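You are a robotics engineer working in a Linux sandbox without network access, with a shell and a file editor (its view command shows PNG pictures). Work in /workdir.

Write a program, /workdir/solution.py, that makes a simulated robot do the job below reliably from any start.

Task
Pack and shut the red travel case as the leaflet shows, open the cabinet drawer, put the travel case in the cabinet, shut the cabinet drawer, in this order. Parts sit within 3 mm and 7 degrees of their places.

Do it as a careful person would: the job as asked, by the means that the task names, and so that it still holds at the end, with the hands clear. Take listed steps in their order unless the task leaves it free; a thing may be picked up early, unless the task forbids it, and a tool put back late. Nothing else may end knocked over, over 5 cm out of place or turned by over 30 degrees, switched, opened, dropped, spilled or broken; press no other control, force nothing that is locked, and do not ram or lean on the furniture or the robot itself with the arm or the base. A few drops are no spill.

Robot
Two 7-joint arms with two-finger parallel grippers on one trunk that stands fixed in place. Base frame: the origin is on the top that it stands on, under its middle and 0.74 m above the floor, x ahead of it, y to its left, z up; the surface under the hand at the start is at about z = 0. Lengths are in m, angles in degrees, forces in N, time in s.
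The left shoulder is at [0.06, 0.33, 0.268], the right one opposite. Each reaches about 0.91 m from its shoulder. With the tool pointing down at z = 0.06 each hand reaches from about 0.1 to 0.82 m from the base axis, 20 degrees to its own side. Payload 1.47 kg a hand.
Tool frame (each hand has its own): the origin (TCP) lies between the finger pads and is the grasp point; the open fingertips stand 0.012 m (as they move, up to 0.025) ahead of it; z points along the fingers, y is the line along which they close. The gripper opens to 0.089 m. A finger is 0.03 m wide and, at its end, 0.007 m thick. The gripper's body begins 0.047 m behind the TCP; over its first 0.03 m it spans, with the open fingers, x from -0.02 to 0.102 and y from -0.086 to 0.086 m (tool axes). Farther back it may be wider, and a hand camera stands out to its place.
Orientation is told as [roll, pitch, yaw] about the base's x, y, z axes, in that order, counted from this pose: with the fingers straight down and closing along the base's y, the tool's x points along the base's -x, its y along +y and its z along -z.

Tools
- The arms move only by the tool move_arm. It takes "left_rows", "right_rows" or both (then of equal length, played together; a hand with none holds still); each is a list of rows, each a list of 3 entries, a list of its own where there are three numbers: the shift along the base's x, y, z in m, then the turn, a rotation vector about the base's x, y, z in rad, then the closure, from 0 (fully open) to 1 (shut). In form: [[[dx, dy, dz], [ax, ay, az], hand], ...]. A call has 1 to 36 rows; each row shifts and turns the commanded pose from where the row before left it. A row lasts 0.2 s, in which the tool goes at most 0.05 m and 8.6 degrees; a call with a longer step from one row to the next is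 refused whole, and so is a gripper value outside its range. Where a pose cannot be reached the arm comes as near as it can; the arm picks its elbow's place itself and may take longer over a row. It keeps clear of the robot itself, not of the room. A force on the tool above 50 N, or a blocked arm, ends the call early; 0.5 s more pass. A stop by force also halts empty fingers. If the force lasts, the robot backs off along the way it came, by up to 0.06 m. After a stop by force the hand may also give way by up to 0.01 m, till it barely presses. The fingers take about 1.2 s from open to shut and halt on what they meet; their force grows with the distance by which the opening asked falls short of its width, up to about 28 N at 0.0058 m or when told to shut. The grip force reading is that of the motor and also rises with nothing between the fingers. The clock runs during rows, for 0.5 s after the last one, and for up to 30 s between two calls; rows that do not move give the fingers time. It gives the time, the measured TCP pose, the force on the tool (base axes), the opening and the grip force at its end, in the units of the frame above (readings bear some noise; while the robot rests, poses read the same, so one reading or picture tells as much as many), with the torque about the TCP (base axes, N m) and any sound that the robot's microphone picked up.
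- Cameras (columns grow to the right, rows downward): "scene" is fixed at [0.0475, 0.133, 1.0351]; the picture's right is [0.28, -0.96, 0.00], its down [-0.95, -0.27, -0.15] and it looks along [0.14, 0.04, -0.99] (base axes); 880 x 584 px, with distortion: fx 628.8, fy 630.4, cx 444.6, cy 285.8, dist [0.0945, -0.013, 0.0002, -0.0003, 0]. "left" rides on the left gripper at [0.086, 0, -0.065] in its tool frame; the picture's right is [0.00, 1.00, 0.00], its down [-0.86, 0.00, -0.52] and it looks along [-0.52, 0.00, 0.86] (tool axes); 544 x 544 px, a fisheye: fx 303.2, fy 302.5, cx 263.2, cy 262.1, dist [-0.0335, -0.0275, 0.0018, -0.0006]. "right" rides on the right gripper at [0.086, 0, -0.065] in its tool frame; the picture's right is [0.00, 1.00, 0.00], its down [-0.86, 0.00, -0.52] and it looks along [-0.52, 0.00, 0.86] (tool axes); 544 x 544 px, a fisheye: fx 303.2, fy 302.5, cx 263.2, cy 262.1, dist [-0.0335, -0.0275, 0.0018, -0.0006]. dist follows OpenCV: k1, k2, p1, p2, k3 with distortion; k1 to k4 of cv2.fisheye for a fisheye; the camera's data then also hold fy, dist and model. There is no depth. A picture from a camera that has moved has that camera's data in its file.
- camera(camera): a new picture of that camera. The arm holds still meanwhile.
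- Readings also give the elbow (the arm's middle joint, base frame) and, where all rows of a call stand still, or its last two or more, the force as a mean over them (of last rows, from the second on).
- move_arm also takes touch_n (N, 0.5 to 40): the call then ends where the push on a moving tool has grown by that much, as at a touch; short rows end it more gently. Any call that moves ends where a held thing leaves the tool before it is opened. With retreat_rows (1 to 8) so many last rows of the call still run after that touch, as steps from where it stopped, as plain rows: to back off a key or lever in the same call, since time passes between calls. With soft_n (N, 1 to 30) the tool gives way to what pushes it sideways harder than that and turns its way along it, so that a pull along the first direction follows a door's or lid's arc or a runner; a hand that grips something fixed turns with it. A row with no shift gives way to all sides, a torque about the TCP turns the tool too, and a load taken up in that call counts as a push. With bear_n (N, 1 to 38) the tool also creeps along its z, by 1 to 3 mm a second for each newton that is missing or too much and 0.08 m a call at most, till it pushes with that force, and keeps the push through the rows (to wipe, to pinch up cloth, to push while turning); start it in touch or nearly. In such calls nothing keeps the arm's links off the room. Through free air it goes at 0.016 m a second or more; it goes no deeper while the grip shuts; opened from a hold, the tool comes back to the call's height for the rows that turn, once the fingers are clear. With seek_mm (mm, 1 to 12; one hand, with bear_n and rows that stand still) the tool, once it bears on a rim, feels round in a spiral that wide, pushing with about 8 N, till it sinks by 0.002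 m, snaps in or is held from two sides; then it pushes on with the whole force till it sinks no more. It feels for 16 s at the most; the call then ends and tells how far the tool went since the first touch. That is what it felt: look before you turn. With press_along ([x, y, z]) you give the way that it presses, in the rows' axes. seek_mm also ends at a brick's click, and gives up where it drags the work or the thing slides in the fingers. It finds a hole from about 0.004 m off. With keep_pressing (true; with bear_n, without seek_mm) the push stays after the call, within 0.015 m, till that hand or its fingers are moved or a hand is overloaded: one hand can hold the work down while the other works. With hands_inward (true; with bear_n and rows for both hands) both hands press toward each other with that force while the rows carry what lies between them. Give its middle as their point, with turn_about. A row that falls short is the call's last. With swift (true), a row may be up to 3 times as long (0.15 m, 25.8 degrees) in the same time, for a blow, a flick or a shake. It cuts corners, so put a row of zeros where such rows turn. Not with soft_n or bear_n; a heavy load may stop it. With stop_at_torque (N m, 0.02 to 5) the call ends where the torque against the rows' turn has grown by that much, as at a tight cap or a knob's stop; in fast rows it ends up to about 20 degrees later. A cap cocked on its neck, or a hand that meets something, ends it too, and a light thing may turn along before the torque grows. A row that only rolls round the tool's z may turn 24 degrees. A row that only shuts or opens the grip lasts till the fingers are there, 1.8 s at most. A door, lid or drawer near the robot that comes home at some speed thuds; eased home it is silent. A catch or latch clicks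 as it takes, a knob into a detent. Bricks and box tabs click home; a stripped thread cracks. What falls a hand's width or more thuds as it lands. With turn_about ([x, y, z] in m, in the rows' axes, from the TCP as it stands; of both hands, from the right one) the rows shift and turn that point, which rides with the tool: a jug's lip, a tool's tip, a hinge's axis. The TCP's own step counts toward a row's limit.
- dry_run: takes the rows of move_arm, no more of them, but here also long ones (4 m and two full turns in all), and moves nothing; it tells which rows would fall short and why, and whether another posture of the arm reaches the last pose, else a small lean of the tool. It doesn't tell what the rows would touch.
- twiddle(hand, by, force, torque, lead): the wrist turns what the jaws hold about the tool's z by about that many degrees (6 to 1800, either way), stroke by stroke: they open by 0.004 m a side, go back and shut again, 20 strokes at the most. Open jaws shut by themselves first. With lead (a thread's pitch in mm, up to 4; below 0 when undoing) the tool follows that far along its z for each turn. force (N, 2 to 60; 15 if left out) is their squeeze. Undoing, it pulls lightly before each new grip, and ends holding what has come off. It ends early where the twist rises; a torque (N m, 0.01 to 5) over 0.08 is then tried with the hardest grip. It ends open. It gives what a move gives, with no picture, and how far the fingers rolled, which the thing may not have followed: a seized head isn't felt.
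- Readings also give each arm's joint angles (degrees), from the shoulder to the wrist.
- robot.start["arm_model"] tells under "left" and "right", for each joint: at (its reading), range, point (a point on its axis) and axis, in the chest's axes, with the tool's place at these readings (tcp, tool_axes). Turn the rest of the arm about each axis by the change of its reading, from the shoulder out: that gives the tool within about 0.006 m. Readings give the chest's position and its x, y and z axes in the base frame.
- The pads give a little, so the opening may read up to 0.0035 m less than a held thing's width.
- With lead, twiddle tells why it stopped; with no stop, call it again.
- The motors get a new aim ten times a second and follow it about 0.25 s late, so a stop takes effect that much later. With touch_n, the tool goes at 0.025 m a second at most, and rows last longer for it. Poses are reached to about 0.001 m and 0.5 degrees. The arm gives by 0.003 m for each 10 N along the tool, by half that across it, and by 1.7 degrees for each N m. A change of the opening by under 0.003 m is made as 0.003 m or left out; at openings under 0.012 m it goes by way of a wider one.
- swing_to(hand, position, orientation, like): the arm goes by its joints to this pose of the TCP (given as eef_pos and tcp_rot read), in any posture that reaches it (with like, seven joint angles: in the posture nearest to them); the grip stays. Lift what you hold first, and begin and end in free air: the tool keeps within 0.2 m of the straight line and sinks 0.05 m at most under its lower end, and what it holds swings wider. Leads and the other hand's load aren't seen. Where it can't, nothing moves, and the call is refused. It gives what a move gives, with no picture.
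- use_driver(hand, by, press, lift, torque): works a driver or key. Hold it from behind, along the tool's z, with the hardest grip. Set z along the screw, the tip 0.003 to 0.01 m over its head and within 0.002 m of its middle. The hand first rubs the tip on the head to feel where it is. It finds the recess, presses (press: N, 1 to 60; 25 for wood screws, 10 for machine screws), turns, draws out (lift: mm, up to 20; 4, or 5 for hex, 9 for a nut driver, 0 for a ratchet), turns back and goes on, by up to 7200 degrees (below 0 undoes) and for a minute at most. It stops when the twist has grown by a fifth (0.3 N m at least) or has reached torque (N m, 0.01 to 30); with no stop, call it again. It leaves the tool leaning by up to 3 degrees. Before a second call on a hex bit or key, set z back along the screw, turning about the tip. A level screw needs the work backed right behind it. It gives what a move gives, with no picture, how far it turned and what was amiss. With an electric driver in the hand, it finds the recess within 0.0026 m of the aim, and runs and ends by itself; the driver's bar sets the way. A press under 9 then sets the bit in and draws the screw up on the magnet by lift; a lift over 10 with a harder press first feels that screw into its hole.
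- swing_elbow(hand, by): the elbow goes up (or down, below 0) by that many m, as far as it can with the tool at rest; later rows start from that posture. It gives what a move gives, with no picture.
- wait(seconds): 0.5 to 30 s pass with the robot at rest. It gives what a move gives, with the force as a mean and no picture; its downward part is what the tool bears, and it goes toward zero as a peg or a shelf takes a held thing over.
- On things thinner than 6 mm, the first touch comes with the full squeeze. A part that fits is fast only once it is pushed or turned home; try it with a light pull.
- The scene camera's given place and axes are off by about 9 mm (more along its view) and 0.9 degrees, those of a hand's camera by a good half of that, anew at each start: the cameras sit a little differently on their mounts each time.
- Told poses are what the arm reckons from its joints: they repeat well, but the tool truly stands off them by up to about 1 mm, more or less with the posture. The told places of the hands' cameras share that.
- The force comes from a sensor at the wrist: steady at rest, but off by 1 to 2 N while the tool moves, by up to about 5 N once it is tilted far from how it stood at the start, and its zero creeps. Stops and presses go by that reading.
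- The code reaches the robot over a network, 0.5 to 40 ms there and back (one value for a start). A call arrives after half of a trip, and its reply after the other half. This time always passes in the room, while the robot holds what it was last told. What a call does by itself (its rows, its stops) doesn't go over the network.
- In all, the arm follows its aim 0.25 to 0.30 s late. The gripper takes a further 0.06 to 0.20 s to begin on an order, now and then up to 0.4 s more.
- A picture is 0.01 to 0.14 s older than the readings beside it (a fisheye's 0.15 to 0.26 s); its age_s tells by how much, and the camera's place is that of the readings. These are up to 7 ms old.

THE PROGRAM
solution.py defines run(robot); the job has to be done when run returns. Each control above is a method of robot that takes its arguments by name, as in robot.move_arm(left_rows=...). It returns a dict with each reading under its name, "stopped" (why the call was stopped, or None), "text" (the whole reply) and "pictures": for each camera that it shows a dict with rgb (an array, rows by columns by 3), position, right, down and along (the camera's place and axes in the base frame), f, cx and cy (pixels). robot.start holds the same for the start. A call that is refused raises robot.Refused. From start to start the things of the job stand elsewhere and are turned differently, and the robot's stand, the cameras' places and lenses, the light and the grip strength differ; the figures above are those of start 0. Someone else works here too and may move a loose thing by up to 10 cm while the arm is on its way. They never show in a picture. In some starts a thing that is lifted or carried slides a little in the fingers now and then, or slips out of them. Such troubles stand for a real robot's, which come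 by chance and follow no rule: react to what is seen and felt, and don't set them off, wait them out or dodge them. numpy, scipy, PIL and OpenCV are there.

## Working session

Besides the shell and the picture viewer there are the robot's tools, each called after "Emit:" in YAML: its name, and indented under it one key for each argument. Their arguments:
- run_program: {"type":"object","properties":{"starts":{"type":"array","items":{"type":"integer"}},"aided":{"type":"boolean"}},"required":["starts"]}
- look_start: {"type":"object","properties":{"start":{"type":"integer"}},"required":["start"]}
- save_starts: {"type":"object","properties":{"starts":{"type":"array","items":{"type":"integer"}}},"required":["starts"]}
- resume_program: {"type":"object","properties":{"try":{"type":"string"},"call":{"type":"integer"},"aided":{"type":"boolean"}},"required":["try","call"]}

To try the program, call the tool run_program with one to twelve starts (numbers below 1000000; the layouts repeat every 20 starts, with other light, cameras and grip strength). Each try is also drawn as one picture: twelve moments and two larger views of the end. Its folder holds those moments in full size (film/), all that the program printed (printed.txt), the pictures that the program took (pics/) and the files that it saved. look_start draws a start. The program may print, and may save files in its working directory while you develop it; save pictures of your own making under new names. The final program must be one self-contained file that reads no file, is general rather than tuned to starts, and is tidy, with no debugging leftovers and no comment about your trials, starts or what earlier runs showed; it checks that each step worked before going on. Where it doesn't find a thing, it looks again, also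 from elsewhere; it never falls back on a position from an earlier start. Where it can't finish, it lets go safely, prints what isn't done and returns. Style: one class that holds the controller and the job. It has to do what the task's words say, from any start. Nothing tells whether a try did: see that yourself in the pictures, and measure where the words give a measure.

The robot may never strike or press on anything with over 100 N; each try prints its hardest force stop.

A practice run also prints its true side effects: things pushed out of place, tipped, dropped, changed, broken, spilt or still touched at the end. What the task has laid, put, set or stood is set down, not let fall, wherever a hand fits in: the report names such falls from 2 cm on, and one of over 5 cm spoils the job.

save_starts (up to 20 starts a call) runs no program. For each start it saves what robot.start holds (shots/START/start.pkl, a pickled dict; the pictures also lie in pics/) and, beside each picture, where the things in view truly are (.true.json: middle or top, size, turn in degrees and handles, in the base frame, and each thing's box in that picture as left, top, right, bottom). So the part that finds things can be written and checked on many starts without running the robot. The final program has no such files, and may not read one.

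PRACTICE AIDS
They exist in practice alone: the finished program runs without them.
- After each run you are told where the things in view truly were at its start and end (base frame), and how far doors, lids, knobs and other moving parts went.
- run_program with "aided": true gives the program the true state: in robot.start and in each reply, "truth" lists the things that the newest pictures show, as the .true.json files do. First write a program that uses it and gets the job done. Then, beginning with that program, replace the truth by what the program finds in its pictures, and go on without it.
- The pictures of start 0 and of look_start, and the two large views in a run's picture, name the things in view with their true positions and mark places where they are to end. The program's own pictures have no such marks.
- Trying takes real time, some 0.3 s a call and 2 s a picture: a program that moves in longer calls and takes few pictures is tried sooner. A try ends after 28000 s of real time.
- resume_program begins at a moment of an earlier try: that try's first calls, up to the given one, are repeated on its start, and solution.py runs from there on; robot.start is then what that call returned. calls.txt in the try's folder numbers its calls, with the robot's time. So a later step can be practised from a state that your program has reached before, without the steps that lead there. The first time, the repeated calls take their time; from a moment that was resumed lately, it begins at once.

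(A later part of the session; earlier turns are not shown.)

Emit:
run_program:
  starts: [127,128,129,130,131,132,133,134,135,137,138,139]
  aided: true

```text
start 127: the program ran to its end; ended at 1157 s after 720 calls; force stops 0; side effects: none; picture: runs/089_start127/film.png
truly, at the start (base frame, m): travel case middle [0.251, -0.046, 0.007], turned 84.0 degrees; knurled cuticle pusher middle [0.113, -0.184, 0.02], turned -89.0 degrees; brass ear pick middle [0.209, -0.183, 0.02], turned -89.0 degrees; pocket nail file middle [0.145, -0.184, 0.02], turned -89.0 degrees; fingernail clipper middle [0.081, -0.185, 0.021], turned -89.0 degrees; slant tweezers middle [0.241, -0.182, 0.021], turned -89.0 degrees; toenail clipper middle [0.177, -0.183, 0.022], turned -89.0 degrees; cabinet drawer middle [0.331, 0.279, 0.034], slid to 0.0 (shut 0.0, open 0.135); manicure leaflet middle [0.542, -0.181, 0.133], turned -81.0 degrees; one drawer cabinet middle [0.358, 0.287, 0.046], turned -72.0 degrees; toenail clipper elastic middle [0.264, -0.069, 0.008], slid to -0.0 (shut 0.0, open 0.004); slant tweezers elastic middle [0.248, -0.068, 0.007], slid to -0.0 (shut 0.0, open 0.004); fingernail clipper elastic middle [0.232, -0.066, 0.007], slid to -0.0 (shut 0.0, open 0.004); pocket nail file elastic middle [0.207, -0.064, 0.009], slid to -0.0 (shut 0.0, open 0.004); brass ear pick elastic middle [0.191, -0.062, 0.009], slid to -0.0 (shut 0.0, open 0.004); travel case lid middle [0.193, -0.04, 0.004], turned to 180.0 degrees (shut 0.0, open 180.0)
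truly, at the end (base frame, m): cabinet drawer middle [0.359, 0.289, 0.034], slid to 0.0 (shut 0.0, open 0.135); one drawer cabinet middle [0.387, 0.297, 0.046], turned -72.0 degrees
truly, parts that move: cabinet drawer slides from 0 (shut) to 135 (open) mm: 0 at the start, 0 to 134.1 on the way, 0 at the end; toenail clipper elastic slides from 0 (shut) to 4 (open) mm: -0 at the start, -0 to 0.5 on the way, 0.3 at the end; slant tweezers elastic slides from 0 (shut) to 4 (open) mm: -0 at the start, -0 to 0.5 on the way, 0.4 at the end; fingernail clipper elastic slides from 0 (shut) to 4 (open) mm: -0 at the start, -0 to 0.5 on the way, 0.4 at the end; pocket nail file elastic slides from 0 (shut) to 4 (open) mm: -0 at the start, -0 to 0.3 on the way, 0.3 at the end; brass ear pick elastic slides from 0 (shut) to 4 (open) mm: -0 at the start, -0 to 0.3 on the way, 0.3 at the end; travel case lid turns from 0 (shut) to 180 (open) degrees: 180 at the start, -0 to 181 on the way, -0 at the end; knurled cuticle pusher elastic slides from 0 (shut) to 4 (open) mm: -0 at the start, -0 to 0.3 on the way, 0.3 at the end
make room to work: the right arm stopped: stopped in row 18 (right hand): the held thing left the tool; the commanded pose is now the measured one
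Done.

start 128: the program ran to its end; ended at 567 s after 390 calls; force stops 0; side effects: none; picture: runs/089_start128/film.png
truly, at the start (base frame, m): travel case middle [0.304, -0.028, 0.007], turned -74.0 degrees; knurled cuticle pusher middle [0.235, -0.201, 0.02], turned -83.0 degrees; brass ear pick middle [0.33, -0.189, 0.02], turned -83.0 degrees; pocket nail file middle [0.266, -0.197, 0.02], turned -83.0 degrees; fingernail clipper middle [0.203, -0.205, 0.021], turned -83.0 degrees; slant tweezers middle [0.362, -0.185, 0.021], turned -83.0 degrees; toenail clipper middle [0.298, -0.193, 0.022], turned -83.0 degrees; cabinet drawer middle [0.401, 0.362, 0.034], slid to 0.0 (shut 0.0, open 0.135); manicure leaflet middle [0.534, -0.071, 0.133], turned -81.0 degrees; knurled cuticle pusher elastic middle [0.37, 0.013, 0.009], slid to -0.0 (shut 0.0, open 0.004); one drawer cabinet middle [0.429, 0.356, 0.046], turned -102.0 degrees; travel case lid middle [0.36, -0.012, 0.004], turned to 180.0 degrees (shut 0.0, open 180.0); brass ear pick elastic middle [0.354, 0.009, 0.009], slid to -0.0 (shut 0.0, open 0.004); pocket nail file elastic middle [0.338, 0.004, 0.009], slid to -0.0 (shut 0.0, open 0.004); fingernail clipper elastic middle [0.315, -0.002, 0.007], slid to -0.0 (shut 0.0, open 0.004); slant tweezers elastic middle [0.299, -0.006, 0.007], slid to -0.0 (shut 0.0, open 0.004)
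truly, at the end (base frame, m): travel case middle [0.246, 0.058, 0.007], turned -130.0 degrees; knurled cuticle pusher middle [0.275, -0.143, 0.02], turned -103.0 degrees; brass ear pick middle [0.359, -0.162, 0.02], turned -103.0 degrees; pocket nail file middle [0.298, -0.149, 0.02], turned -102.0 degrees; fingernail clipper middle [0.234, -0.134, 0.021], turned -103.0 degrees; slant tweezers middle [0.39, -0.169, 0.021], turned -103.0 degrees; toenail clipper middle [0.328, -0.155, 0.022], turned -103.0 degrees; cabinet drawer middle [0.401, 0.362, 0.034], slid to 0.0 (shut 0.0, open 0.135); one drawer cabinet middle [0.429, 0.356, 0.046], turned -102.0 degrees; tool rest middle [0.312, -0.152, 0.009], turned -103.0 degrees; manicure leaflet middle [0.534, -0.071, 0.133], turned -81.0 degrees; toenail clipper elastic middle [0.248, 0.085, 0.008], slid to -0.0 (shut 0.0, open 0.004); slant tweezers elastic middle [0.261, 0.074, 0.007], slid to -0.0 (shut 0.0, open 0.004); fingernail clipper elastic middle [0.273, 0.064, 0.007], slid to -0.0 (shut 0.0, open 0.004); pocket nail file elastic middle [0.292, 0.048, 0.009], slid to -0.0 (shut 0.0, open 0.004); brass ear pick elastic middle [0.305, 0.038, 0.009], slid to -0.0 (shut 0.0, open 0.004)
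truly, parts that move: cabinet drawer slides from 0 (shut) to 135 (open) mm: 0 at the start, 0 to 0 on the way, 0 at the end; knurled cuticle pusher elastic slides from 0 (shut) to 4 (open) mm: -0 at the start, -0 to -0 on the way, -0 at the end; travel case lid turns from 0 (shut) to 180 (open) degrees: 180 at the start, 180 to 181 on the way, 180 at the end; brass ear pick elastic slides from 0 (shut) to 4 (open) mm: -0 at the start, -0 to -0 on the way, -0 at the end; pocket nail file elastic slides from 0 (shut) to 4 (open) mm: -0 at the start, -0 to -0 on the way, -0 at the end; fingernail clipper elastic slides from 0 (shut) to 4 (open) mm: -0 at the start, -0 to -0 on the way, -0 at the end; slant tweezers elastic slides from 0 (shut) to 4 (open) mm: -0 at the start, -0 to -0 on the way, -0 at the end; toenail clipper elastic slides from 0 (shut) to 4 (open) mm: -0 at the start, -0 to -0 on the way, -0 at the end
pack the cuticle pusher: the case has been moved
pack the cuticle pusher: the case has been moved
pack the cuticle pusher: the case has been moved
pack the cuticle pusher: the case has been moved
pack the cuticle pusher: the case has been moved
pack the cuticle pusher: the case has been moved
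pack the cuticle pusher: the case has been moved
pack the cuticle pusher: the case has been moved
Not done: pack the cuticle pusher, pack the ear pick, pack the nail file, pack the fingernail clipper, pack the toenail clipper, pack the tweezers, check the packing, shut the case, clear the drawer's way, open the drawer, put the case in the drawer, shut the drawer, tidy up

start 129: the program ran to its end; ended at 1192 s after 765 calls; force stops 0; side effects: none; picture: runs/089_start129/film.png
truly, at the start (base frame, m): travel case middle [0.354, -0.166, 0.007], turned 95.0 degrees; knurled cuticle pusher middle [0.099, -0.192, 0.02], turned -90.0 degrees; brass ear pick middle [0.195, -0.192, 0.02], turned -90.0 degrees; pocket nail file middle [0.131, -0.192, 0.02], turned -90.0 degrees; fingernail clipper middle [0.067, -0.192, 0.021], turned -90.0 degrees; slant tweezers middle [0.227, -0.192, 0.021], turned -90.0 degrees; toenail clipper middle [0.163, -0.192, 0.022], turned -90.0 degrees; cabinet drawer middle [0.372, 0.206, 0.034], slid to 0.0 (shut 0.0, open 0.135); one drawer cabinet middle [0.401, 0.209, 0.046], turned -84.0 degrees; manicure leaflet middle [0.542, -0.197, 0.133], turned -87.0 degrees; toenail clipper elastic middle [0.371, -0.187, 0.008], slid to -0.0 (shut 0.0, open 0.004); slant tweezers elastic middle [0.355, -0.188, 0.007], slid to -0.0 (shut 0.0, open 0.004); fingernail clipper elastic middle [0.339, -0.19, 0.007], slid to -0.0 (shut 0.0, open 0.004); pocket nail file elastic middle [0.315, -0.192, 0.009], slid to -0.0 (shut 0.0, open 0.004); brass ear pick elastic middle [0.298, -0.194, 0.009], slid to -0.0 (shut 0.0, open 0.004); knurled cuticle pusher elastic middle [0.282, -0.195, 0.009], slid to -0.0 (shut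 0.0, open 0.004)
truly, at the end (base frame, m): cabinet drawer middle [0.372, 0.206, 0.034], slid to -0.0 (shut 0.0, open 0.135)
truly, parts that move: cabinet drawer slides from 0 (shut) to 135 (open) mm: 0 at the start, 0 to 135 on the way, -0 at the end; toenail clipper elastic slides from 0 (shut) to 4 (open) mm: -0 at the start, -0 to 0.5 on the way, 0.4 at the end; slant tweezers elastic slides from 0 (shut) to 4 (open) mm: -0 at the start, -0 to 0.5 on the way, 0.4 at the end; fingernail clipper elastic slides from 0 (shut) to 4 (open) mm: -0 at the start, -0 to 0.4 on the way, 0.2 at the end; pocket nail file elastic slides from 0 (shut) to 4 (open) mm: -0 at the start, -0 to 0.3 on the way, 0.3 at the end; brass ear pick elastic slides from 0 (shut) to 4 (open) mm: -0 at the start, -0 to 0.3 on the way, 0.3 at the end; knurled cuticle pusher elastic slides from 0 (shut) to 4 (open) mm: -0 at the start, -0 to 0.3 on the way, 0.3 at the end; travel case lid turns from 0 (shut) to 180 (open) degrees: 180 at the start, 0 to 181 on the way, -0 at the end
Done.

start 130: the program ran to its end; ended at 959 s after 730 calls; force stops 0; side effects: none; picture: runs/089_start130/film.png
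truly, at the start (base frame, m): travel case middle [0.414, -0.084, 0.007], turned 6.0 degrees; knurled cuticle pusher middle [0.348, -0.182, 0.02], turned -95.0 degrees; brass ear pick middle [0.444, -0.191, 0.02], turned -95.0 degrees; pocket nail file middle [0.38, -0.185, 0.02], turned -95.0 degrees; fingernail clipper middle [0.317, -0.179, 0.021], turned -95.0 degrees; slant tweezers middle [0.476, -0.194, 0.021], turned -95.0 degrees; toenail clipper middle [0.412, -0.188, 0.022], turned -95.0 degrees; cabinet drawer middle [0.378, 0.232, 0.034], slid to 0.0 (shut 0.0, open 0.135); one drawer cabinet middle [0.407, 0.232, 0.046], turned -90.0 degrees; knurled cuticle pusher elastic middle [0.384, -0.012, 0.009], slid to -0.0 (shut 0.0, open 0.004); travel case lid middle [0.408, -0.026, 0.004], turned to 180.0 degrees (shut 0.0, open 180.0); brass ear pick elastic middle [0.386, -0.029, 0.009], slid to -0.0 (shut 0.0, open 0.004); pocket nail file elastic middle [0.388, -0.045, 0.009], slid to -0.0 (shut 0.0, open 0.004); tool rest middle [0.396, -0.186, 0.009], turned -95.0 degrees; toenail clipper elastic middle [0.394, -0.102, 0.008], slid to -0.0 (shut 0.0, open 0.004); slant tweezers elastic middle [0.392, -0.085, 0.007], slid to -0.0 (shut 0.0, open 0.004)
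truly, at the end (base frame, m): travel case middle [0.158, -0.042, 0.007], turned -115.0 degrees; knurled cuticle pusher middle [0.235, -0.056, 0.009], turned -117.0 degrees; brass ear pick middle [0.219, -0.048, 0.009], turned -115.0 degrees; pocket nail file middle [0.204, -0.041, 0.009], turned -113.0 degrees; fingernail clipper middle [0.166, -0.064, 0.008], turned -116.0 degrees; slant tweezers middle [0.476, -0.194, 0.021], turned -95.0 degrees; toenail clipper middle [0.412, -0.188, 0.022], turned -95.0 degrees; cabinet drawer middle [0.378, 0.232, 0.034], slid to 0.0 (shut 0.0, open 0.135); one drawer cabinet middle [0.407, 0.232, 0.046], turned -90.0 degrees; tool rest middle [0.396, -0.186, 0.009], turned -95.0 degrees; manicure leaflet middle [0.632, -0.146, 0.133], turned -92.0 degrees; knurled cuticle pusher elastic middle [0.234, -0.055, 0.009], slid to 0.0003 (shut 0.0, open 0.004); travel case lid middle [0.21, -0.067, 0.004], turned to 180.0 degrees (shut 0.0, open 180.0)
truly, parts that move: cabinet drawer slides from 0 (shut) to 135 (open) mm: 0 at the start, 0 to 0 on the way, 0 at the end; knurled cuticle pusher elastic slides from 0 (shut) to 4 (open) mm: -0 at the start, -0 to 0.3 on the way, 0.3 at the end; travel case lid turns from 0 (shut) to 180 (open) degrees: 180 at the start, 180 to 181 on the way, 180 at the end; brass ear pick elastic slides from 0 (shut) to 4 (open) mm: -0 at the start, -0 to 0.3 on the way, 0.3 at the end; pocket nail file elastic slides from 0 (shut) to 4 (open) mm: -0 at the start, -0 to 0.3 on the way, 0.3 at the end; toenail clipper elastic slides from 0 (shut) to 4 (open) mm: -0 at the start, -0 to -0 on the way, -0 at the end; slant tweezers elastic slides from 0 (shut) to 4 (open) mm: -0 at the start, -0 to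 -0 on the way, -0 at the end; fingernail clipper elastic slides from 0 (shut) to 4 (open) mm: -0 at the start, -0 to -0 on the way, -0 at the end
pack the fingernail clipper: the right arm stopped: stopped in row 6 (right hand): the held thing left the tool; the commanded pose is now the measured one
pack the fingernail clipper: the grip missed the fingernail clipper
pack the fingernail clipper: the grip missed the fingernail clipper
pack the fingernail clipper: the grip missed the fingernail clipper
pack the fingernail clipper: the grip missed the fingernail clipper
pack the fingernail clipper: the grip missed the fingernail clipper
pack the fingernail clipper: the grip missed the fingernail clipper
pack the fingernail clipper: the grip missed the fingernail clipper
Not done: pack the fingernail clipper, pack the toenail clipper, pack the tweezers, check the packing, shut the case, clear the drawer's way, open the drawer, put the case in the drawer, shut the drawer, tidy up

start 131: the program ran to its end; ended at 541 s after 370 calls; force stops 0; side effects: none; picture: runs/089_start131/film.png
truly, at the start (base frame, m): travel case middle [0.321, -0.062, 0.007], turned -41.0 degrees; knurled cuticle pusher middle [0.181, -0.222, 0.02], turned -96.0 degrees; brass ear pick middle [0.276, -0.232, 0.02], turned -96.0 degrees; pocket nail file middle [0.213, -0.225, 0.02], turned -96.0 degrees; fingernail clipper middle [0.149, -0.219, 0.021], turned -96.0 degrees; slant tweezers middle [0.308, -0.235, 0.021], turned -96.0 degrees; toenail clipper middle [0.244, -0.228, 0.022], turned -96.0 degrees; cabinet drawer middle [0.384, 0.248, 0.034], slid to 0.0 (shut 0.0, open 0.135); one drawer cabinet middle [0.411, 0.256, 0.046], turned -73.0 degrees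; manicure leaflet middle [0.581, -0.174, 0.133], turned -79.0 degrees; knurled cuticle pusher elastic middle [0.353, 0.009, 0.009], slid to -0.0 (shut 0.0, open 0.004); brass ear pick elastic middle [0.342, -0.004, 0.009], slid to -0.0 (shut 0.0, open 0.004); travel case lid middle [0.359, -0.018, 0.004], turned to 180.0 degrees (shut 0.0, open 180.0); pocket nail file elastic middle [0.332, -0.016, 0.009], slid to -0.0 (shut 0.0, open 0.004); fingernail clipper elastic middle [0.316, -0.035, 0.007], slid to -0.0 (shut 0.0, open 0.004); tool rest middle [0.228, -0.227, 0.009], turned -96.0 degrees
truly, at the end (base frame, m): travel case middle [0.302, -0.147, 0.007], turned -120.0 degrees; knurled cuticle pusher middle [0.287, -0.331, 0.015], turned -67.0 degrees; brass ear pick middle [0.368, -0.32, 0.02], turned -55.0 degrees; pocket nail file middle [0.315, -0.356, 0.02], turned -56.0 degrees; fingernail clipper middle [0.262, -0.392, 0.021], turned -55.0 degrees; slant tweezers middle [0.394, -0.302, 0.021], turned -55.0 degrees; toenail clipper middle [0.341, -0.338, 0.022], turned -55.0 degrees; cabinet drawer middle [0.384, 0.248, 0.034], slid to 0.0 (shut 0.0, open 0.135); one drawer cabinet middle [0.411, 0.256, 0.046], turned -73.0 degrees; tool rest middle [0.328, -0.347, 0.009], turned -55.0 degrees; manicure leaflet middle [0.581, -0.174, 0.133], turned -79.0 degrees; travel case lid middle [0.352, -0.175, 0.004], turned to 180.0 degrees (shut 0.0, open 180.0); knurled cuticle pusher elastic middle [0.377, -0.165, 0.009], slid to -0.0 (shut 0.0, open 0.004); brass ear pick elastic middle [0.363, -0.156, 0.009], slid to -0.0 (shut 0.0, open 0.004); pocket nail file elastic middle [0.348, -0.148, 0.009], slid to -0.0 (shut 0.0, open 0.004); fingernail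 clipper elastic middle [0.327, -0.136, 0.007], slid to -0.0 (shut 0.0, open 0.004)
truly, parts that move: cabinet drawer slides from 0 (shut) to 135 (open) mm: 0 at the start, 0 to 0 on the way, 0 at the end; knurled cuticle pusher elastic slides from 0 (shut) to 4 (open) mm: -0 at the start, -0 to -0 on the way, -0 at the end; brass ear pick elastic slides from 0 (shut) to 4 (open) mm: -0 at the start, -0 to -0 on the way, -0 at the end; travel case lid turns from 0 (shut) to 180 (open) degrees: 180 at the start, 180 to 181 on the way, 180 at the end; pocket nail file elastic slides from 0 (shut) to 4 (open) mm: -0 at the start, -0 to -0 on the way, -0 at the end; fingernail clipper elastic slides from 0 (shut) to 4 (open) mm: -0 at the start, -0 to -0 on the way, -0 at the end; slant tweezers elastic slides from 0 (shut) to 4 (open) mm: -0 at the start, -0 to -0 on the way, -0 at the end; toenail clipper elastic slides from 0 (shut) to 4 (open) mm: -0 at the start, -0 to -0 on the way, -0 at the end
pack the cuticle pusher: the case has been moved
pack the cuticle pusher: the case has been moved
pack the cuticle pusher: the case has been moved
pack the cuticle pusher: the case has been moved
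pack the cuticle pusher: the case has been moved
pack the cuticle pusher: the case has been moved
pack the cuticle pusher: the case has been moved
pack the cuticle pusher: the right arm stopped: stopped in row 8 (right hand): the held thing left the tool; the commanded pose is now the measured one
Not done: pack the cuticle pusher, pack the ear pick, pack the nail file, pack the fingernail clipper, pack the toenail clipper, pack the tweezers, check the packing, shut the case, clear the drawer's way, open the drawer, put the case in the drawer, shut the drawer, tidy up

start 132: the program ran to its end; ended at 1144 s after 753 calls; force stops 0; side effects: none; picture: runs/089_start132/film.png
truly, at the start (base frame, m): travel case middle [0.395, -0.098, 0.007], turned -122.0 degrees; knurled cuticle pusher middle [0.308, -0.299, 0.02], turned -82.0 degrees; brass ear pick middle [0.403, -0.286, 0.02], turned -82.0 degrees; pocket nail file middle [0.34, -0.294, 0.02], turned -82.0 degrees; fingernail clipper middle [0.276, -0.303, 0.021], turned -82.0 degrees; slant tweezers middle [0.435, -0.281, 0.021], turned -82.0 degrees; toenail clipper middle [0.372, -0.29, 0.022], turned -82.0 degrees; cabinet drawer middle [0.427, 0.239, 0.034], slid to 0.0 (shut 0.0, open 0.135); one drawer cabinet middle [0.452, 0.225, 0.046], turned -119.0 degrees; toenail clipper elastic middle [0.394, -0.071, 0.008], slid to -0.0 (shut 0.0, open 0.004); slant tweezers elastic middle [0.408, -0.08, 0.007], slid to -0.0 (shut 0.0, open 0.004); fingernail clipper elastic middle [0.421, -0.088, 0.007], slid to -0.0 (shut 0.0, open 0.004); pocket nail file elastic middle [0.442, -0.101, 0.009], slid to -0.0 (shut 0.0, open 0.004); manicure leaflet middle [0.609, -0.163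, 0.133], turned -92.0 degrees; travel case lid middle [0.445, -0.128, 0.004], turned to 180.0 degrees (shut 0.0, open 180.0); brass ear pick elastic middle [0.456, -0.109, 0.009], slid to -0.0 (shut 0.0, open 0.004)
truly, at the end (base frame, m): cabinet drawer middle [0.426, 0.239, 0.034], slid to 0.0 (shut 0.0, open 0.135)
truly, parts that move: cabinet drawer slides from 0 (shut) to 135 (open) mm: 0 at the start, 0 to 135 on the way, 0 at the end; toenail clipper elastic slides from 0 (shut) to 4 (open) mm: -0 at the start, -0 to 0.4 on the way, 0.3 at the end; slant tweezers elastic slides from 0 (shut) to 4 (open) mm: -0 at the start, -0 to 0.5 on the way, 0.4 at the end; fingernail clipper elastic slides from 0 (shut) to 4 (open) mm: -0 at the start, -0 to 0.5 on the way, 0.3 at the end; pocket nail file elastic slides from 0 (shut) to 4 (open) mm: -0 at the start, -0 to 0.3 on the way, 0.3 at the end; travel case lid turns from 0 (shut) to 180 (open) degrees: 180 at the start, -0 to 181 on the way, -0 at the end; brass ear pick elastic slides from 0 (shut) to 4 (open) mm: -0 at the start, -0 to 0.3 on the way, 0.3 at the end; knurled cuticle pusher elastic slides from 0 (shut) to 4 (open) mm: -0 at the start, -0 to 0.3 on the way, 0.3 at the end
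make room to work: the right arm stopped: stopped in row 3 (right hand): the held thing left the tool; the commanded pose is now the measured one
put the case in the drawer: the left arm stopped: stopped in row 13 (left hand): the held thing left the tool; the commanded pose is now the measured one
The shut case has fallen; the tools in it cannot be checked again.
Done.

start 133: the program ran to its end; ended at 1213 s after 817 calls; force stops 0; side effects: none; picture: runs/089_start133/film.png
truly, at the start (base frame, m): travel case middle [0.217, -0.016, 0.007], turned 0.0 degrees; knurled cuticle pusher middle [0.36, -0.211, 0.02], turned -95.0 degrees; brass ear pick middle [0.456, -0.219, 0.02], turned -95.0 degrees; pocket nail file middle [0.392, -0.213, 0.02], turned -95.0 degrees; fingernail clipper middle [0.329, -0.208, 0.021], turned -95.0 degrees; slant tweezers middle [0.488, -0.222, 0.021], turned -95.0 degrees; toenail clipper middle [0.424, -0.216, 0.022], turned -95.0 degrees; cabinet drawer middle [0.388, 0.283, 0.034], slid to 0.0 (shut 0.0, open 0.135); one drawer cabinet middle [0.416, 0.288, 0.046], turned -80.0 degrees; manicure leaflet middle [0.643, -0.11, 0.133], turned -95.0 degrees; tool rest middle [0.408, -0.215, 0.009], turned -95.0 degrees; travel case lid middle [0.217, 0.042, 0.004], turned to 180.0 degrees (shut 0.0, open 180.0); knurled cuticle pusher elastic middle [0.195, 0.058, 0.009], slid to -0.0 (shut 0.0, open 0.004); brass ear pick elastic middle [0.195, 0.042, 0.009], slid to -0.0 (shut 0.0, open 0.004); pocket nail file elastic middle [0.195, 0.025, 0.009], slid to -0.0 (shut 0.0, open 0.004); fingernail clipper elastic middle [0.195, 0.001, 0.007], slid to -0.0 (shut 0.0, open 0.004)
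truly, at the end (base frame, m): cabinet drawer middle [0.388, 0.284, 0.034], slid to 0.0 (shut 0.0, open 0.135)
truly, parts that move: cabinet drawer slides from 0 (shut) to 135 (open) mm: 0 at the start, 0 to 135 on the way, 0 at the end; travel case lid turns from 0 (shut) to 180 (open) degrees: 180 at the start, -0 to 181 on the way, -0 at the end; knurled cuticle pusher elastic slides from 0 (shut) to 4 (open) mm: -0 at the start, -0 to 0.3 on the way, 0.3 at the end; brass ear pick elastic slides from 0 (shut) to 4 (open) mm: -0 at the start, -0 to 0.3 on the way, 0.3 at the end; pocket nail file elastic slides from 0 (shut) to 4 (open) mm: -0 at the start, -0 to 0.3 on the way, 0.3 at the end; fingernail clipper elastic slides from 0 (shut) to 4 (open) mm: -0 at the start, -0 to 0.4 on the way, 0.3 at the end; toenail clipper elastic slides from 0 (shut) to 4 (open) mm: -0 at the start, -0 to 0.5 on the way, 0.4 at the end; slant tweezers elastic slides from 0 (shut) to 4 (open) mm: -0 at the start, -0 to 0.5 on the way, 0.4 at the end
Done.

start 134: the program ran to its end; ended at 1125 s after 745 calls; force stops 0; side effects: none; picture: runs/089_start134/film.png
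truly, at the start (base frame, m): travel case middle [0.437, -0.074, 0.007], turned 136.0 degrees; knurled cuticle pusher middle [0.399, -0.261, 0.02], turned -126.0 degrees; brass ear pick middle [0.477, -0.317, 0.02], turned -126.0 degrees; pocket nail file middle [0.425, -0.28, 0.02], turned -126.0 degrees; fingernail clipper middle [0.374, -0.242, 0.021], turned -126.0 degrees; slant tweezers middle [0.503, -0.336, 0.021], turned -126.0 degrees; toenail clipper middle [0.451, -0.298, 0.022], turned -126.0 degrees; cabinet drawer middle [0.41, 0.275, 0.034], slid to 0.0 (shut 0.0, open 0.135); one drawer cabinet middle [0.439, 0.273, 0.046], turned -94.0 degrees; knurled cuticle pusher elastic middle [0.401, -0.143, 0.009], slid to -0.0 (shut 0.0, open 0.004); tool rest middle [0.438, -0.289, 0.009], turned -126.0 degrees; brass ear pick elastic middle [0.412, -0.131, 0.009], slid to -0.0 (shut 0.0, open 0.004); pocket nail file elastic middle [0.424, -0.119, 0.009], slid to -0.0 (shut 0.0, open 0.004); travel case lid middle [0.397, -0.116, 0.004], turned to 180.0 degrees (shut 0.0, open 180.0); fingernail clipper elastic middle [0.441, -0.102, 0.007], slid to -0.0 (shut 0.0, open 0.004); slant tweezers elastic middle [0.452, -0.09, 0.007], slid to -0.0 (shut 0.0, open 0.004)
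truly, at the end (base frame, m): travel case middle [0.405, 0.275, 0.03], turned -94.0 degrees; cabinet drawer middle [0.409, 0.276, 0.034], slid to 0.0 (shut 0.0, open 0.135)
truly, parts that move: cabinet drawer slides from 0 (shut) to 135 (open) mm: 0 at the start, 0 to 135 on the way, 0 at the end; knurled cuticle pusher elastic slides from 0 (shut) to 4 (open) mm: -0 at the start, -0 to 0.3 on the way, 0.3 at the end; brass ear pick elastic slides from 0 (shut) to 4 (open) mm: -0 at the start, -0 to 0.3 on the way, 0.3 at the end; pocket nail file elastic slides from 0 (shut) to 4 (open) mm: -0 at the start, -0 to 0.3 on the way, 0.3 at the end; travel case lid turns from 0 (shut) to 180 (open) degrees: 180 at the start, -0 to 181 on the way, -0 at the end; fingernail clipper elastic slides from 0 (shut) to 4 (open) mm: -0 at the start, -0 to 0.4 on the way, 0.3 at the end; slant tweezers elastic slides from 0 (shut) to 4 (open) mm: -0 at the start, -0 to 0.5 on the way, 0.4 at the end; toenail clipper elastic slides from 0 (shut) to 4 (open) mm: -0 at the start, -0 to 0.4 on the way, 0.3 at the end
Done.

start 135: the program ran to its end; ended at 1030 s after 659 calls; force stops 0; side effects: none; picture: runs/089_start135/film.png
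truly, at the start (base frame, m): travel case middle [0.253, -0.006, 0.007], turned -152.0 degrees; knurled cuticle pusher middle [0.147, -0.209, 0.02], turned -72.0 degrees; brass ear pick middle [0.238, -0.178, 0.02], turned -72.0 degrees; pocket nail file middle [0.177, -0.199, 0.02], turned -72.0 degrees; fingernail clipper middle [0.116, -0.219, 0.021], turned -72.0 degrees; slant tweezers middle [0.268, -0.168, 0.021], turned -72.0 degrees; toenail clipper middle [0.208, -0.189, 0.022], turned -72.0 degrees; cabinet drawer middle [0.413, 0.275, 0.034], slid to 0.0 (shut 0.0, open 0.135); manicure leaflet middle [0.572, -0.166, 0.133], turned -96.0 degrees; knurled cuticle pusher elastic middle [0.307, -0.061, 0.009], slid to -0.0 (shut 0.0, open 0.004); one drawer cabinet middle [0.439, 0.287, 0.046], turned -65.0 degrees; brass ear pick elastic middle [0.299, -0.047, 0.009], slid to -0.0 (shut 0.0, open 0.004); travel case lid middle [0.279, -0.057, 0.004], turned to 180.0 degrees (shut 0.0, open 180.0); pocket nail file elastic middle [0.291, -0.032, 0.009], slid to -0.0 (shut 0.0, open 0.004); tool rest middle [0.192, -0.194, 0.009], turned -72.0 degrees; fingernail clipper elastic middle [0.28, -0.01, 0.007], slid to -0.0 (shut 0.0, open 0.004)
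truly, at the end (base frame, m): travel case middle [0.41, 0.273, 0.03], turned -65.0 degrees; cabinet drawer middle [0.413, 0.275, 0.034], slid to 0.0 (shut 0.0, open 0.135)
truly, parts that move: cabinet drawer slides from 0 (shut) to 135 (open) mm: 0 at the start, 0 to 135 on the way, 0 at the end; knurled cuticle pusher elastic slides from 0 (shut) to 4 (open) mm: -0 at the start, -0 to 0.3 on the way, 0.3 at the end; brass ear pick elastic slides from 0 (shut) to 4 (open) mm: -0 at the start, -0 to 0.3 on the way, 0.3 at the end; travel case lid turns from 0 (shut) to 180 (open) degrees: 180 at the start, -0 to 181 on the way, -0 at the end; pocket nail file elastic slides from 0 (shut) to 4 (open) mm: -0 at the start, -0 to 0.3 on the way, 0.3 at the end; fingernail clipper elastic slides from 0 (shut) to 4 (open) mm: -0 at the start, -0 to 0.4 on the way, 0.3 at the end; slant tweezers elastic slides from 0 (shut) to 4 (open) mm: -0 at the start, -0 to 0.5 on the way, 0.4 at the end; toenail clipper elastic slides from 0 (shut) to 4 (open) mm: -0 at the start, -0 to 0.4 on the way, 0.3 at the end
Done.

start 137: the program ran to its end; ended at 1702 s after 1148 calls; force stops 0; side effects: none; picture: runs/089_start137/film.png
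truly, at the start (base frame, m): travel case middle [0.221, -0.103, 0.007], turned -1.0 degrees; knurled cuticle pusher middle [0.262, -0.216, 0.02], turned -124.0 degrees; brass ear pick middle [0.341, -0.27, 0.02], turned -124.0 degrees; pocket nail file middle [0.288, -0.234, 0.02], turned -124.0 degrees; fingernail clipper middle [0.236, -0.197, 0.021], turned -124.0 degrees; slant tweezers middle [0.368, -0.288, 0.021], turned -124.0 degrees; toenail clipper middle [0.315, -0.252, 0.022], turned -124.0 degrees; cabinet drawer middle [0.425, 0.082, 0.034], slid to 0.0 (shut 0.0, open 0.135); one drawer cabinet middle [0.454, 0.082, 0.046], turned -90.0 degrees; tool rest middle [0.302, -0.243, 0.009], turned -124.0 degrees; manicure leaflet middle [0.673, -0.199, 0.133], turned -86.0 degrees; travel case lid middle [0.223, -0.045, 0.004], turned to 180.0 degrees (shut 0.0, open 180.0); knurled cuticle pusher elastic middle [0.201, -0.028, 0.009], slid to -0.0 (shut 0.0, open 0.004); brass ear pick elastic middle [0.201, -0.045, 0.009], slid to -0.0 (shut 0.0, open 0.004); pocket nail file elastic middle [0.2, -0.061, 0.009], slid to -0.0 (shut 0.0, open 0.004); fingernail clipper elastic middle [0.2, -0.085, 0.007], slid to -0.0 (shut 0.0, open 0.004)
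truly, at the end (base frame, m): cabinet drawer middle [0.425, 0.082, 0.034], slid to 0.0 (shut 0.0, open 0.135)
truly, parts that move: cabinet drawer slides from 0 (shut) to 135 (open) mm: 0 at the start, 0 to 135 on the way, 0 at the end; travel case lid turns from 0 (shut) to 180 (open) degrees: 180 at the start, -0 to 181 on the way, -0 at the end; knurled cuticle pusher elastic slides from 0 (shut) to 4 (open) mm: -0 at the start, -0 to 0.3 on the way, 0.3 at the end; brass ear pick elastic slides from 0 (shut) to 4 (open) mm: -0 at the start, -0 to 0.3 on the way, 0.3 at the end; pocket nail file elastic slides from 0 (shut) to 4 (open) mm: -0 at the start, -0 to 0.3 on the way, 0.3 at the end; fingernail clipper elastic slides from 0 (shut) to 4 (open) mm: -0 at the start, -0 to 0.5 on the way, 0.4 at the end; toenail clipper elastic slides from 0 (shut) to 4 (open) mm: -0 at the start, -0 to 0.4 on the way, 0.3 at the end; slant tweezers elastic slides from 0 (shut) to 4 (open) mm: -0 at the start, -0 to 0.5 on the way, 0.4 at the end
pack the cuticle pusher: the case has been moved
pack the cuticle pusher: the case has been moved
pack the cuticle pusher: the case has been moved
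pack the cuticle pusher: the right arm stopped: stopped in row 8 (right hand): the held thing left the tool; the commanded pose is now the measured one
Done.

start 138: the program ran to its end; ended at 1481 s after 913 calls; force stops 0; side effects: none; picture: runs/089_start138/film.png
truly, at the start (base frame, m): travel case middle [0.162, -0.029, 0.007], turned 146.0 degrees; knurled cuticle pusher middle [0.118, -0.198, 0.02], turned -88.0 degrees; brass ear pick middle [0.214, -0.195, 0.02], turned -88.0 degrees; pocket nail file middle [0.15, -0.197, 0.02], turned -88.0 degrees; fingernail clipper middle [0.086, -0.199, 0.021], turned -88.0 degrees; slant tweezers middle [0.246, -0.194, 0.021], turned -88.0 degrees; toenail clipper middle [0.182, -0.196, 0.022], turned -88.0 degrees; cabinet drawer middle [0.329, 0.202, 0.034], slid to 0.0 (shut 0.0, open 0.135); manicure leaflet middle [0.534, -0.217, 0.133], turned -97.0 degrees; one drawer cabinet middle [0.358, 0.199, 0.046], turned -97.0 degrees; tool rest middle [0.166, -0.196, 0.009], turned -88.0 degrees; toenail clipper elastic middle [0.189, -0.028, 0.008], slid to -0.0 (shut 0.0, open 0.004); slant tweezers elastic middle [0.18, -0.042, 0.007], slid to -0.0 (shut 0.0, open 0.004); fingernail clipper elastic middle [0.171, -0.055, 0.007], slid to -0.0 (shut 0.0, open 0.004); pocket nail file elastic middle [0.157, -0.076, 0.009], slid to -0.0 (shut 0.0, open 0.004); brass ear pick elastic middle [0.148, -0.089, 0.009], slid to -0.0 (shut 0.0, open 0.004)
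truly, at the end (base frame, m): travel case middle [0.328, 0.199, 0.043], turned 84.0 degrees; cabinet drawer middle [0.329, 0.202, 0.034], slid to -0.0 (shut 0.0, open 0.135)
truly, parts that move: cabinet drawer slides from 0 (shut) to 135 (open) mm: 0 at the start, 0 to 135 on the way, -0 at the end; toenail clipper elastic slides from 0 (shut) to 4 (open) mm: -0 at the start, -0 to 0.5 on the way, -0 at the end; slant tweezers elastic slides from 0 (shut) to 4 (open) mm: -0 at the start, -0 to 0.5 on the way, 0.4 at the end; fingernail clipper elastic slides from 0 (shut) to 4 (open) mm: -0 at the start, -0 to 0.4 on the way, -0 at the end; pocket nail file elastic slides from 0 (shut) to 4 (open) mm: -0 at the start, -0 to 0.3 on the way, 0.3 at the end; brass ear pick elastic slides from 0 (shut) to 4 (open) mm: -0 at the start, -0 to 0.3 on the way, 0.3 at the end; knurled cuticle pusher elastic slides from 0 (shut) to 4 (open) mm: -0 at the start, -0 to 0.3 on the way, 0.3 at the end; travel case lid turns from 0 (shut) to 180 (open) degrees: 180 at the start, -0 to 181 on the way, -0 at the end
open the drawer: the right arm stopped: out of reach
put the case in the drawer: the right arm stopped: out of reach
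put the case in the drawer: the right arm stopped: stopped in row 11 (right hand): the held thing left the tool; the commanded pose is now the measured one
put the case in the drawer: the shut case was not where it had been
The shut case has fallen; the tools in it cannot be checked again.
Done.

start 139: the program ran to its end; ended at 1560 s after 1011 calls; force stops 0; side effects: none; picture: runs/089_start139/film.png
truly, at the start (base frame, m): travel case middle [0.27, -0.119, 0.007], turned -21.0 degrees; knurled cuticle pusher middle [0.213, -0.263, 0.02], turned -86.0 degrees; brass ear pick middle [0.309, -0.256, 0.02], turned -86.0 degrees; pocket nail file middle [0.245, -0.261, 0.02], turned -86.0 degrees; fingernail clipper middle [0.181, -0.266, 0.021], turned -86.0 degrees; slant tweezers middle [0.341, -0.254, 0.021], turned -86.0 degrees; toenail clipper middle [0.277, -0.259, 0.022], turned -86.0 degrees; cabinet drawer middle [0.436, 0.198, 0.034], slid to 0.0 (shut 0.0, open 0.135); one drawer cabinet middle [0.465, 0.197, 0.046], turned -93.0 degrees; manicure leaflet middle [0.54, -0.189, 0.133], turned -78.0 degrees; knurled cuticle pusher elastic middle [0.276, -0.042, 0.009], slid to -0.0 (shut 0.0, open 0.004); travel case lid middle [0.29, -0.065, 0.004], turned to 180.0 degrees (shut 0.0, open 180.0); brass ear pick elastic middle [0.27, -0.057, 0.009], slid to -0.0 (shut 0.0, open 0.004); tool rest middle [0.261, -0.26, 0.009], turned -86.0 degrees; pocket nail file elastic middle [0.264, -0.072, 0.009], slid to -0.0 (shut 0.0, open 0.004); fingernail clipper elastic middle [0.255, -0.095, 0.007], slid to -0.0 (shut 0.0, open 0.004)
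truly, at the end (base frame, m): travel case middle [0.433, 0.198, 0.03], turned -93.0 degrees; cabinet drawer middle [0.436, 0.199, 0.034], slid to 0.0 (shut 0.0, open 0.135)
truly, parts that move: cabinet drawer slides from 0 (shut) to 135 (open) mm: 0 at the start, 0 to 135 on the way, 0 at the end; knurled cuticle pusher elastic slides from 0 (shut) to 4 (open) mm: -0 at the start, -0 to 0.3 on the way, 0.3 at the end; travel case lid turns from 0 (shut) to 180 (open) degrees: 180 at the start, -0 to 181 on the way, -0 at the end; brass ear pick elastic slides from 0 (shut) to 4 (open) mm: -0 at the start, -0 to 0.3 on the way, 0.3 at the end; pocket nail file elastic slides from 0 (shut) to 4 (open) mm: -0 at the start, -0 to 1.4 on the way, 0.3 at the end; fingernail clipper elastic slides from 0 (shut) to 4 (open) mm: -0 at the start, -0 to 0.5 on the way, 0.3 at the end; slant tweezers elastic slides from 0 (shut) to 4 (open) mm: -0 at the start, -0 to 0.5 on the way, 0.4 at the end; toenail clipper elastic slides from 0 (shut) to 4 (open) mm: -0 at the start, -0 to 0.4 on the way, 0.3 at the end
Done.
```

```bash
cd /workdir && for s in 128 131 137; do grep -m1 -B12 "has been moved" runs/089_start$s/log.txt | cut -c1-150; echo; done; grep -h -A3 "^  tip_in_hand" runs/089*/log.txt | grep -A3 "tip_in_hand" | grep "match case" | awk '{print $NF}' | sort -n | tr '\n' ' '
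```

```text
    match cuticle pusher [ 220.5   29.4 -129.5] d [-1.2  0.8  0. ] 0.47
  tip_in_hand cuticle pusher [71.2  0.8 25.3]
    touch right False [ 266.   -27.6   45.  -133.    -6.9    0.2] off [-0.2  0.2  0.2] F [0.  0.2 0.1] gap 5.9  
    MOVED pushk [ 64 -37 -22] -3
  pic 26 right [ 265.7  -27.7   45.  -133.    -6.9    0.2] j [ 11   7  42 144  -6  37  13] t=245
    match case [ 270.    40.5 -129.8] d [-1.  0.  0.] 0.82
    fit case None
    MOVED pushk [-38  37  50] -20
  pic 27 right [ 214.1   12.1   82.3 -153.    17.9    0. ] j [  9 -17  65 158   8  16  40] t=248
    match case [ 270.    40.5 -129.8] d [-1.  0.  0.] 0.86
    fit case (array([ 269.9,   40.4, -129.8]), 109)
    touch right True [ 268.5 -170.8   42.9 -102.4   -0.1    0.1] off [ 0.1 -0.1  0.3] F [-0.1 -0.2  0.2] gap 5.9  stopped in row 8 (right hand): the f
pack the cuticle pusher: the case has been moved

    match cuticle pusher [ 283.3 -177.7 -120. ] d [-2.  -0.4  0. ] 0.47
  tip_in_hand cuticle pusher [72.  -0.4 25.1]
    touch right False [ 335.2 -228.3   44.2 -123.2   -7.     0.3] off [-0.   0.1 -0.1] F [ 0.2  0.3 -0.2] gap 6.0  
    MOVED pushk [ 67 -26 -23] -3
  pic 25 right [ 335.2 -228.2   44.2 -123.2   -7.     0.3] j [ 50  -8 -29 159 -15  34 -22] t=228
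    match case [ 326.7 -159.1 -119.9] d [-1.  0.  0.] 0.82
    fit case None
    MOVED pushk [-29  21  49] 20
  pic 26 right [ 311.9 -219.5   81.2 -103.1   17.7    0.2] j [ 48 -35 -45 174 -18  26 -53] t=232
    match case [ 326.2 -159.9 -119.9] d [-0.  0.  0.] 0.87
    fit case (array([ 326.3, -159.9, -119.9]), 106)
    touch right True [ 305.7 -396.4   42.7  -55.6   -0.3    0.1] off [0.3 0.1 0.7] F [0.4 0.3 0.2] gap 6.0  stopped in row 8 (right hand): the force o
pack the cuticle pusher: the case has been moved

    match cuticle pusher [ 357.8 -222.  -141.2] d [ 0.4 -1.6  0. ] 0.44
  tip_in_hand cuticle pusher [69.6 -1.6 25.3]
    touch right False [ 389.3 -288.9   44.1 -144.    -6.9   -0.2] off [-1.1 -0.4 -0.1] F [ 0.1  0.1 -0.2] gap 5.9  
    MOVED pushk [ 52 -50 -24] -3
  pic 25 right [ 389.1 -288.6   44.2 -144.    -6.9   -0.2] j [ 47   0 -38 151  -5  35 -22] t=240
    match case [ 404.9 -221.2 -141.1] d [-1.  0.  0.] 0.85
    fit case None
    MOVED pushk [-29  35  51] 0
  pic 26 right [ 353.4 -258.2   81.7 -144.    17.8   -0.1] j [ 37 -28 -39 174 -27  15 -11] t=244
    match case [ 404.1 -221.9 -141.1] d [-0.  0.  0.] 0.92
    fit case (array([ 404. , -221.8, -141.1]), 96)
    touch right True [ 325.5 -398.7   43.  -104.6    0.1   -0.1] off [0.2 0.2 0.8] F [-0.1  0.2  0.7] gap 5.9  stopped in row 8 (right hand): the forc
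pack the cuticle pusher: the case has been moved
```

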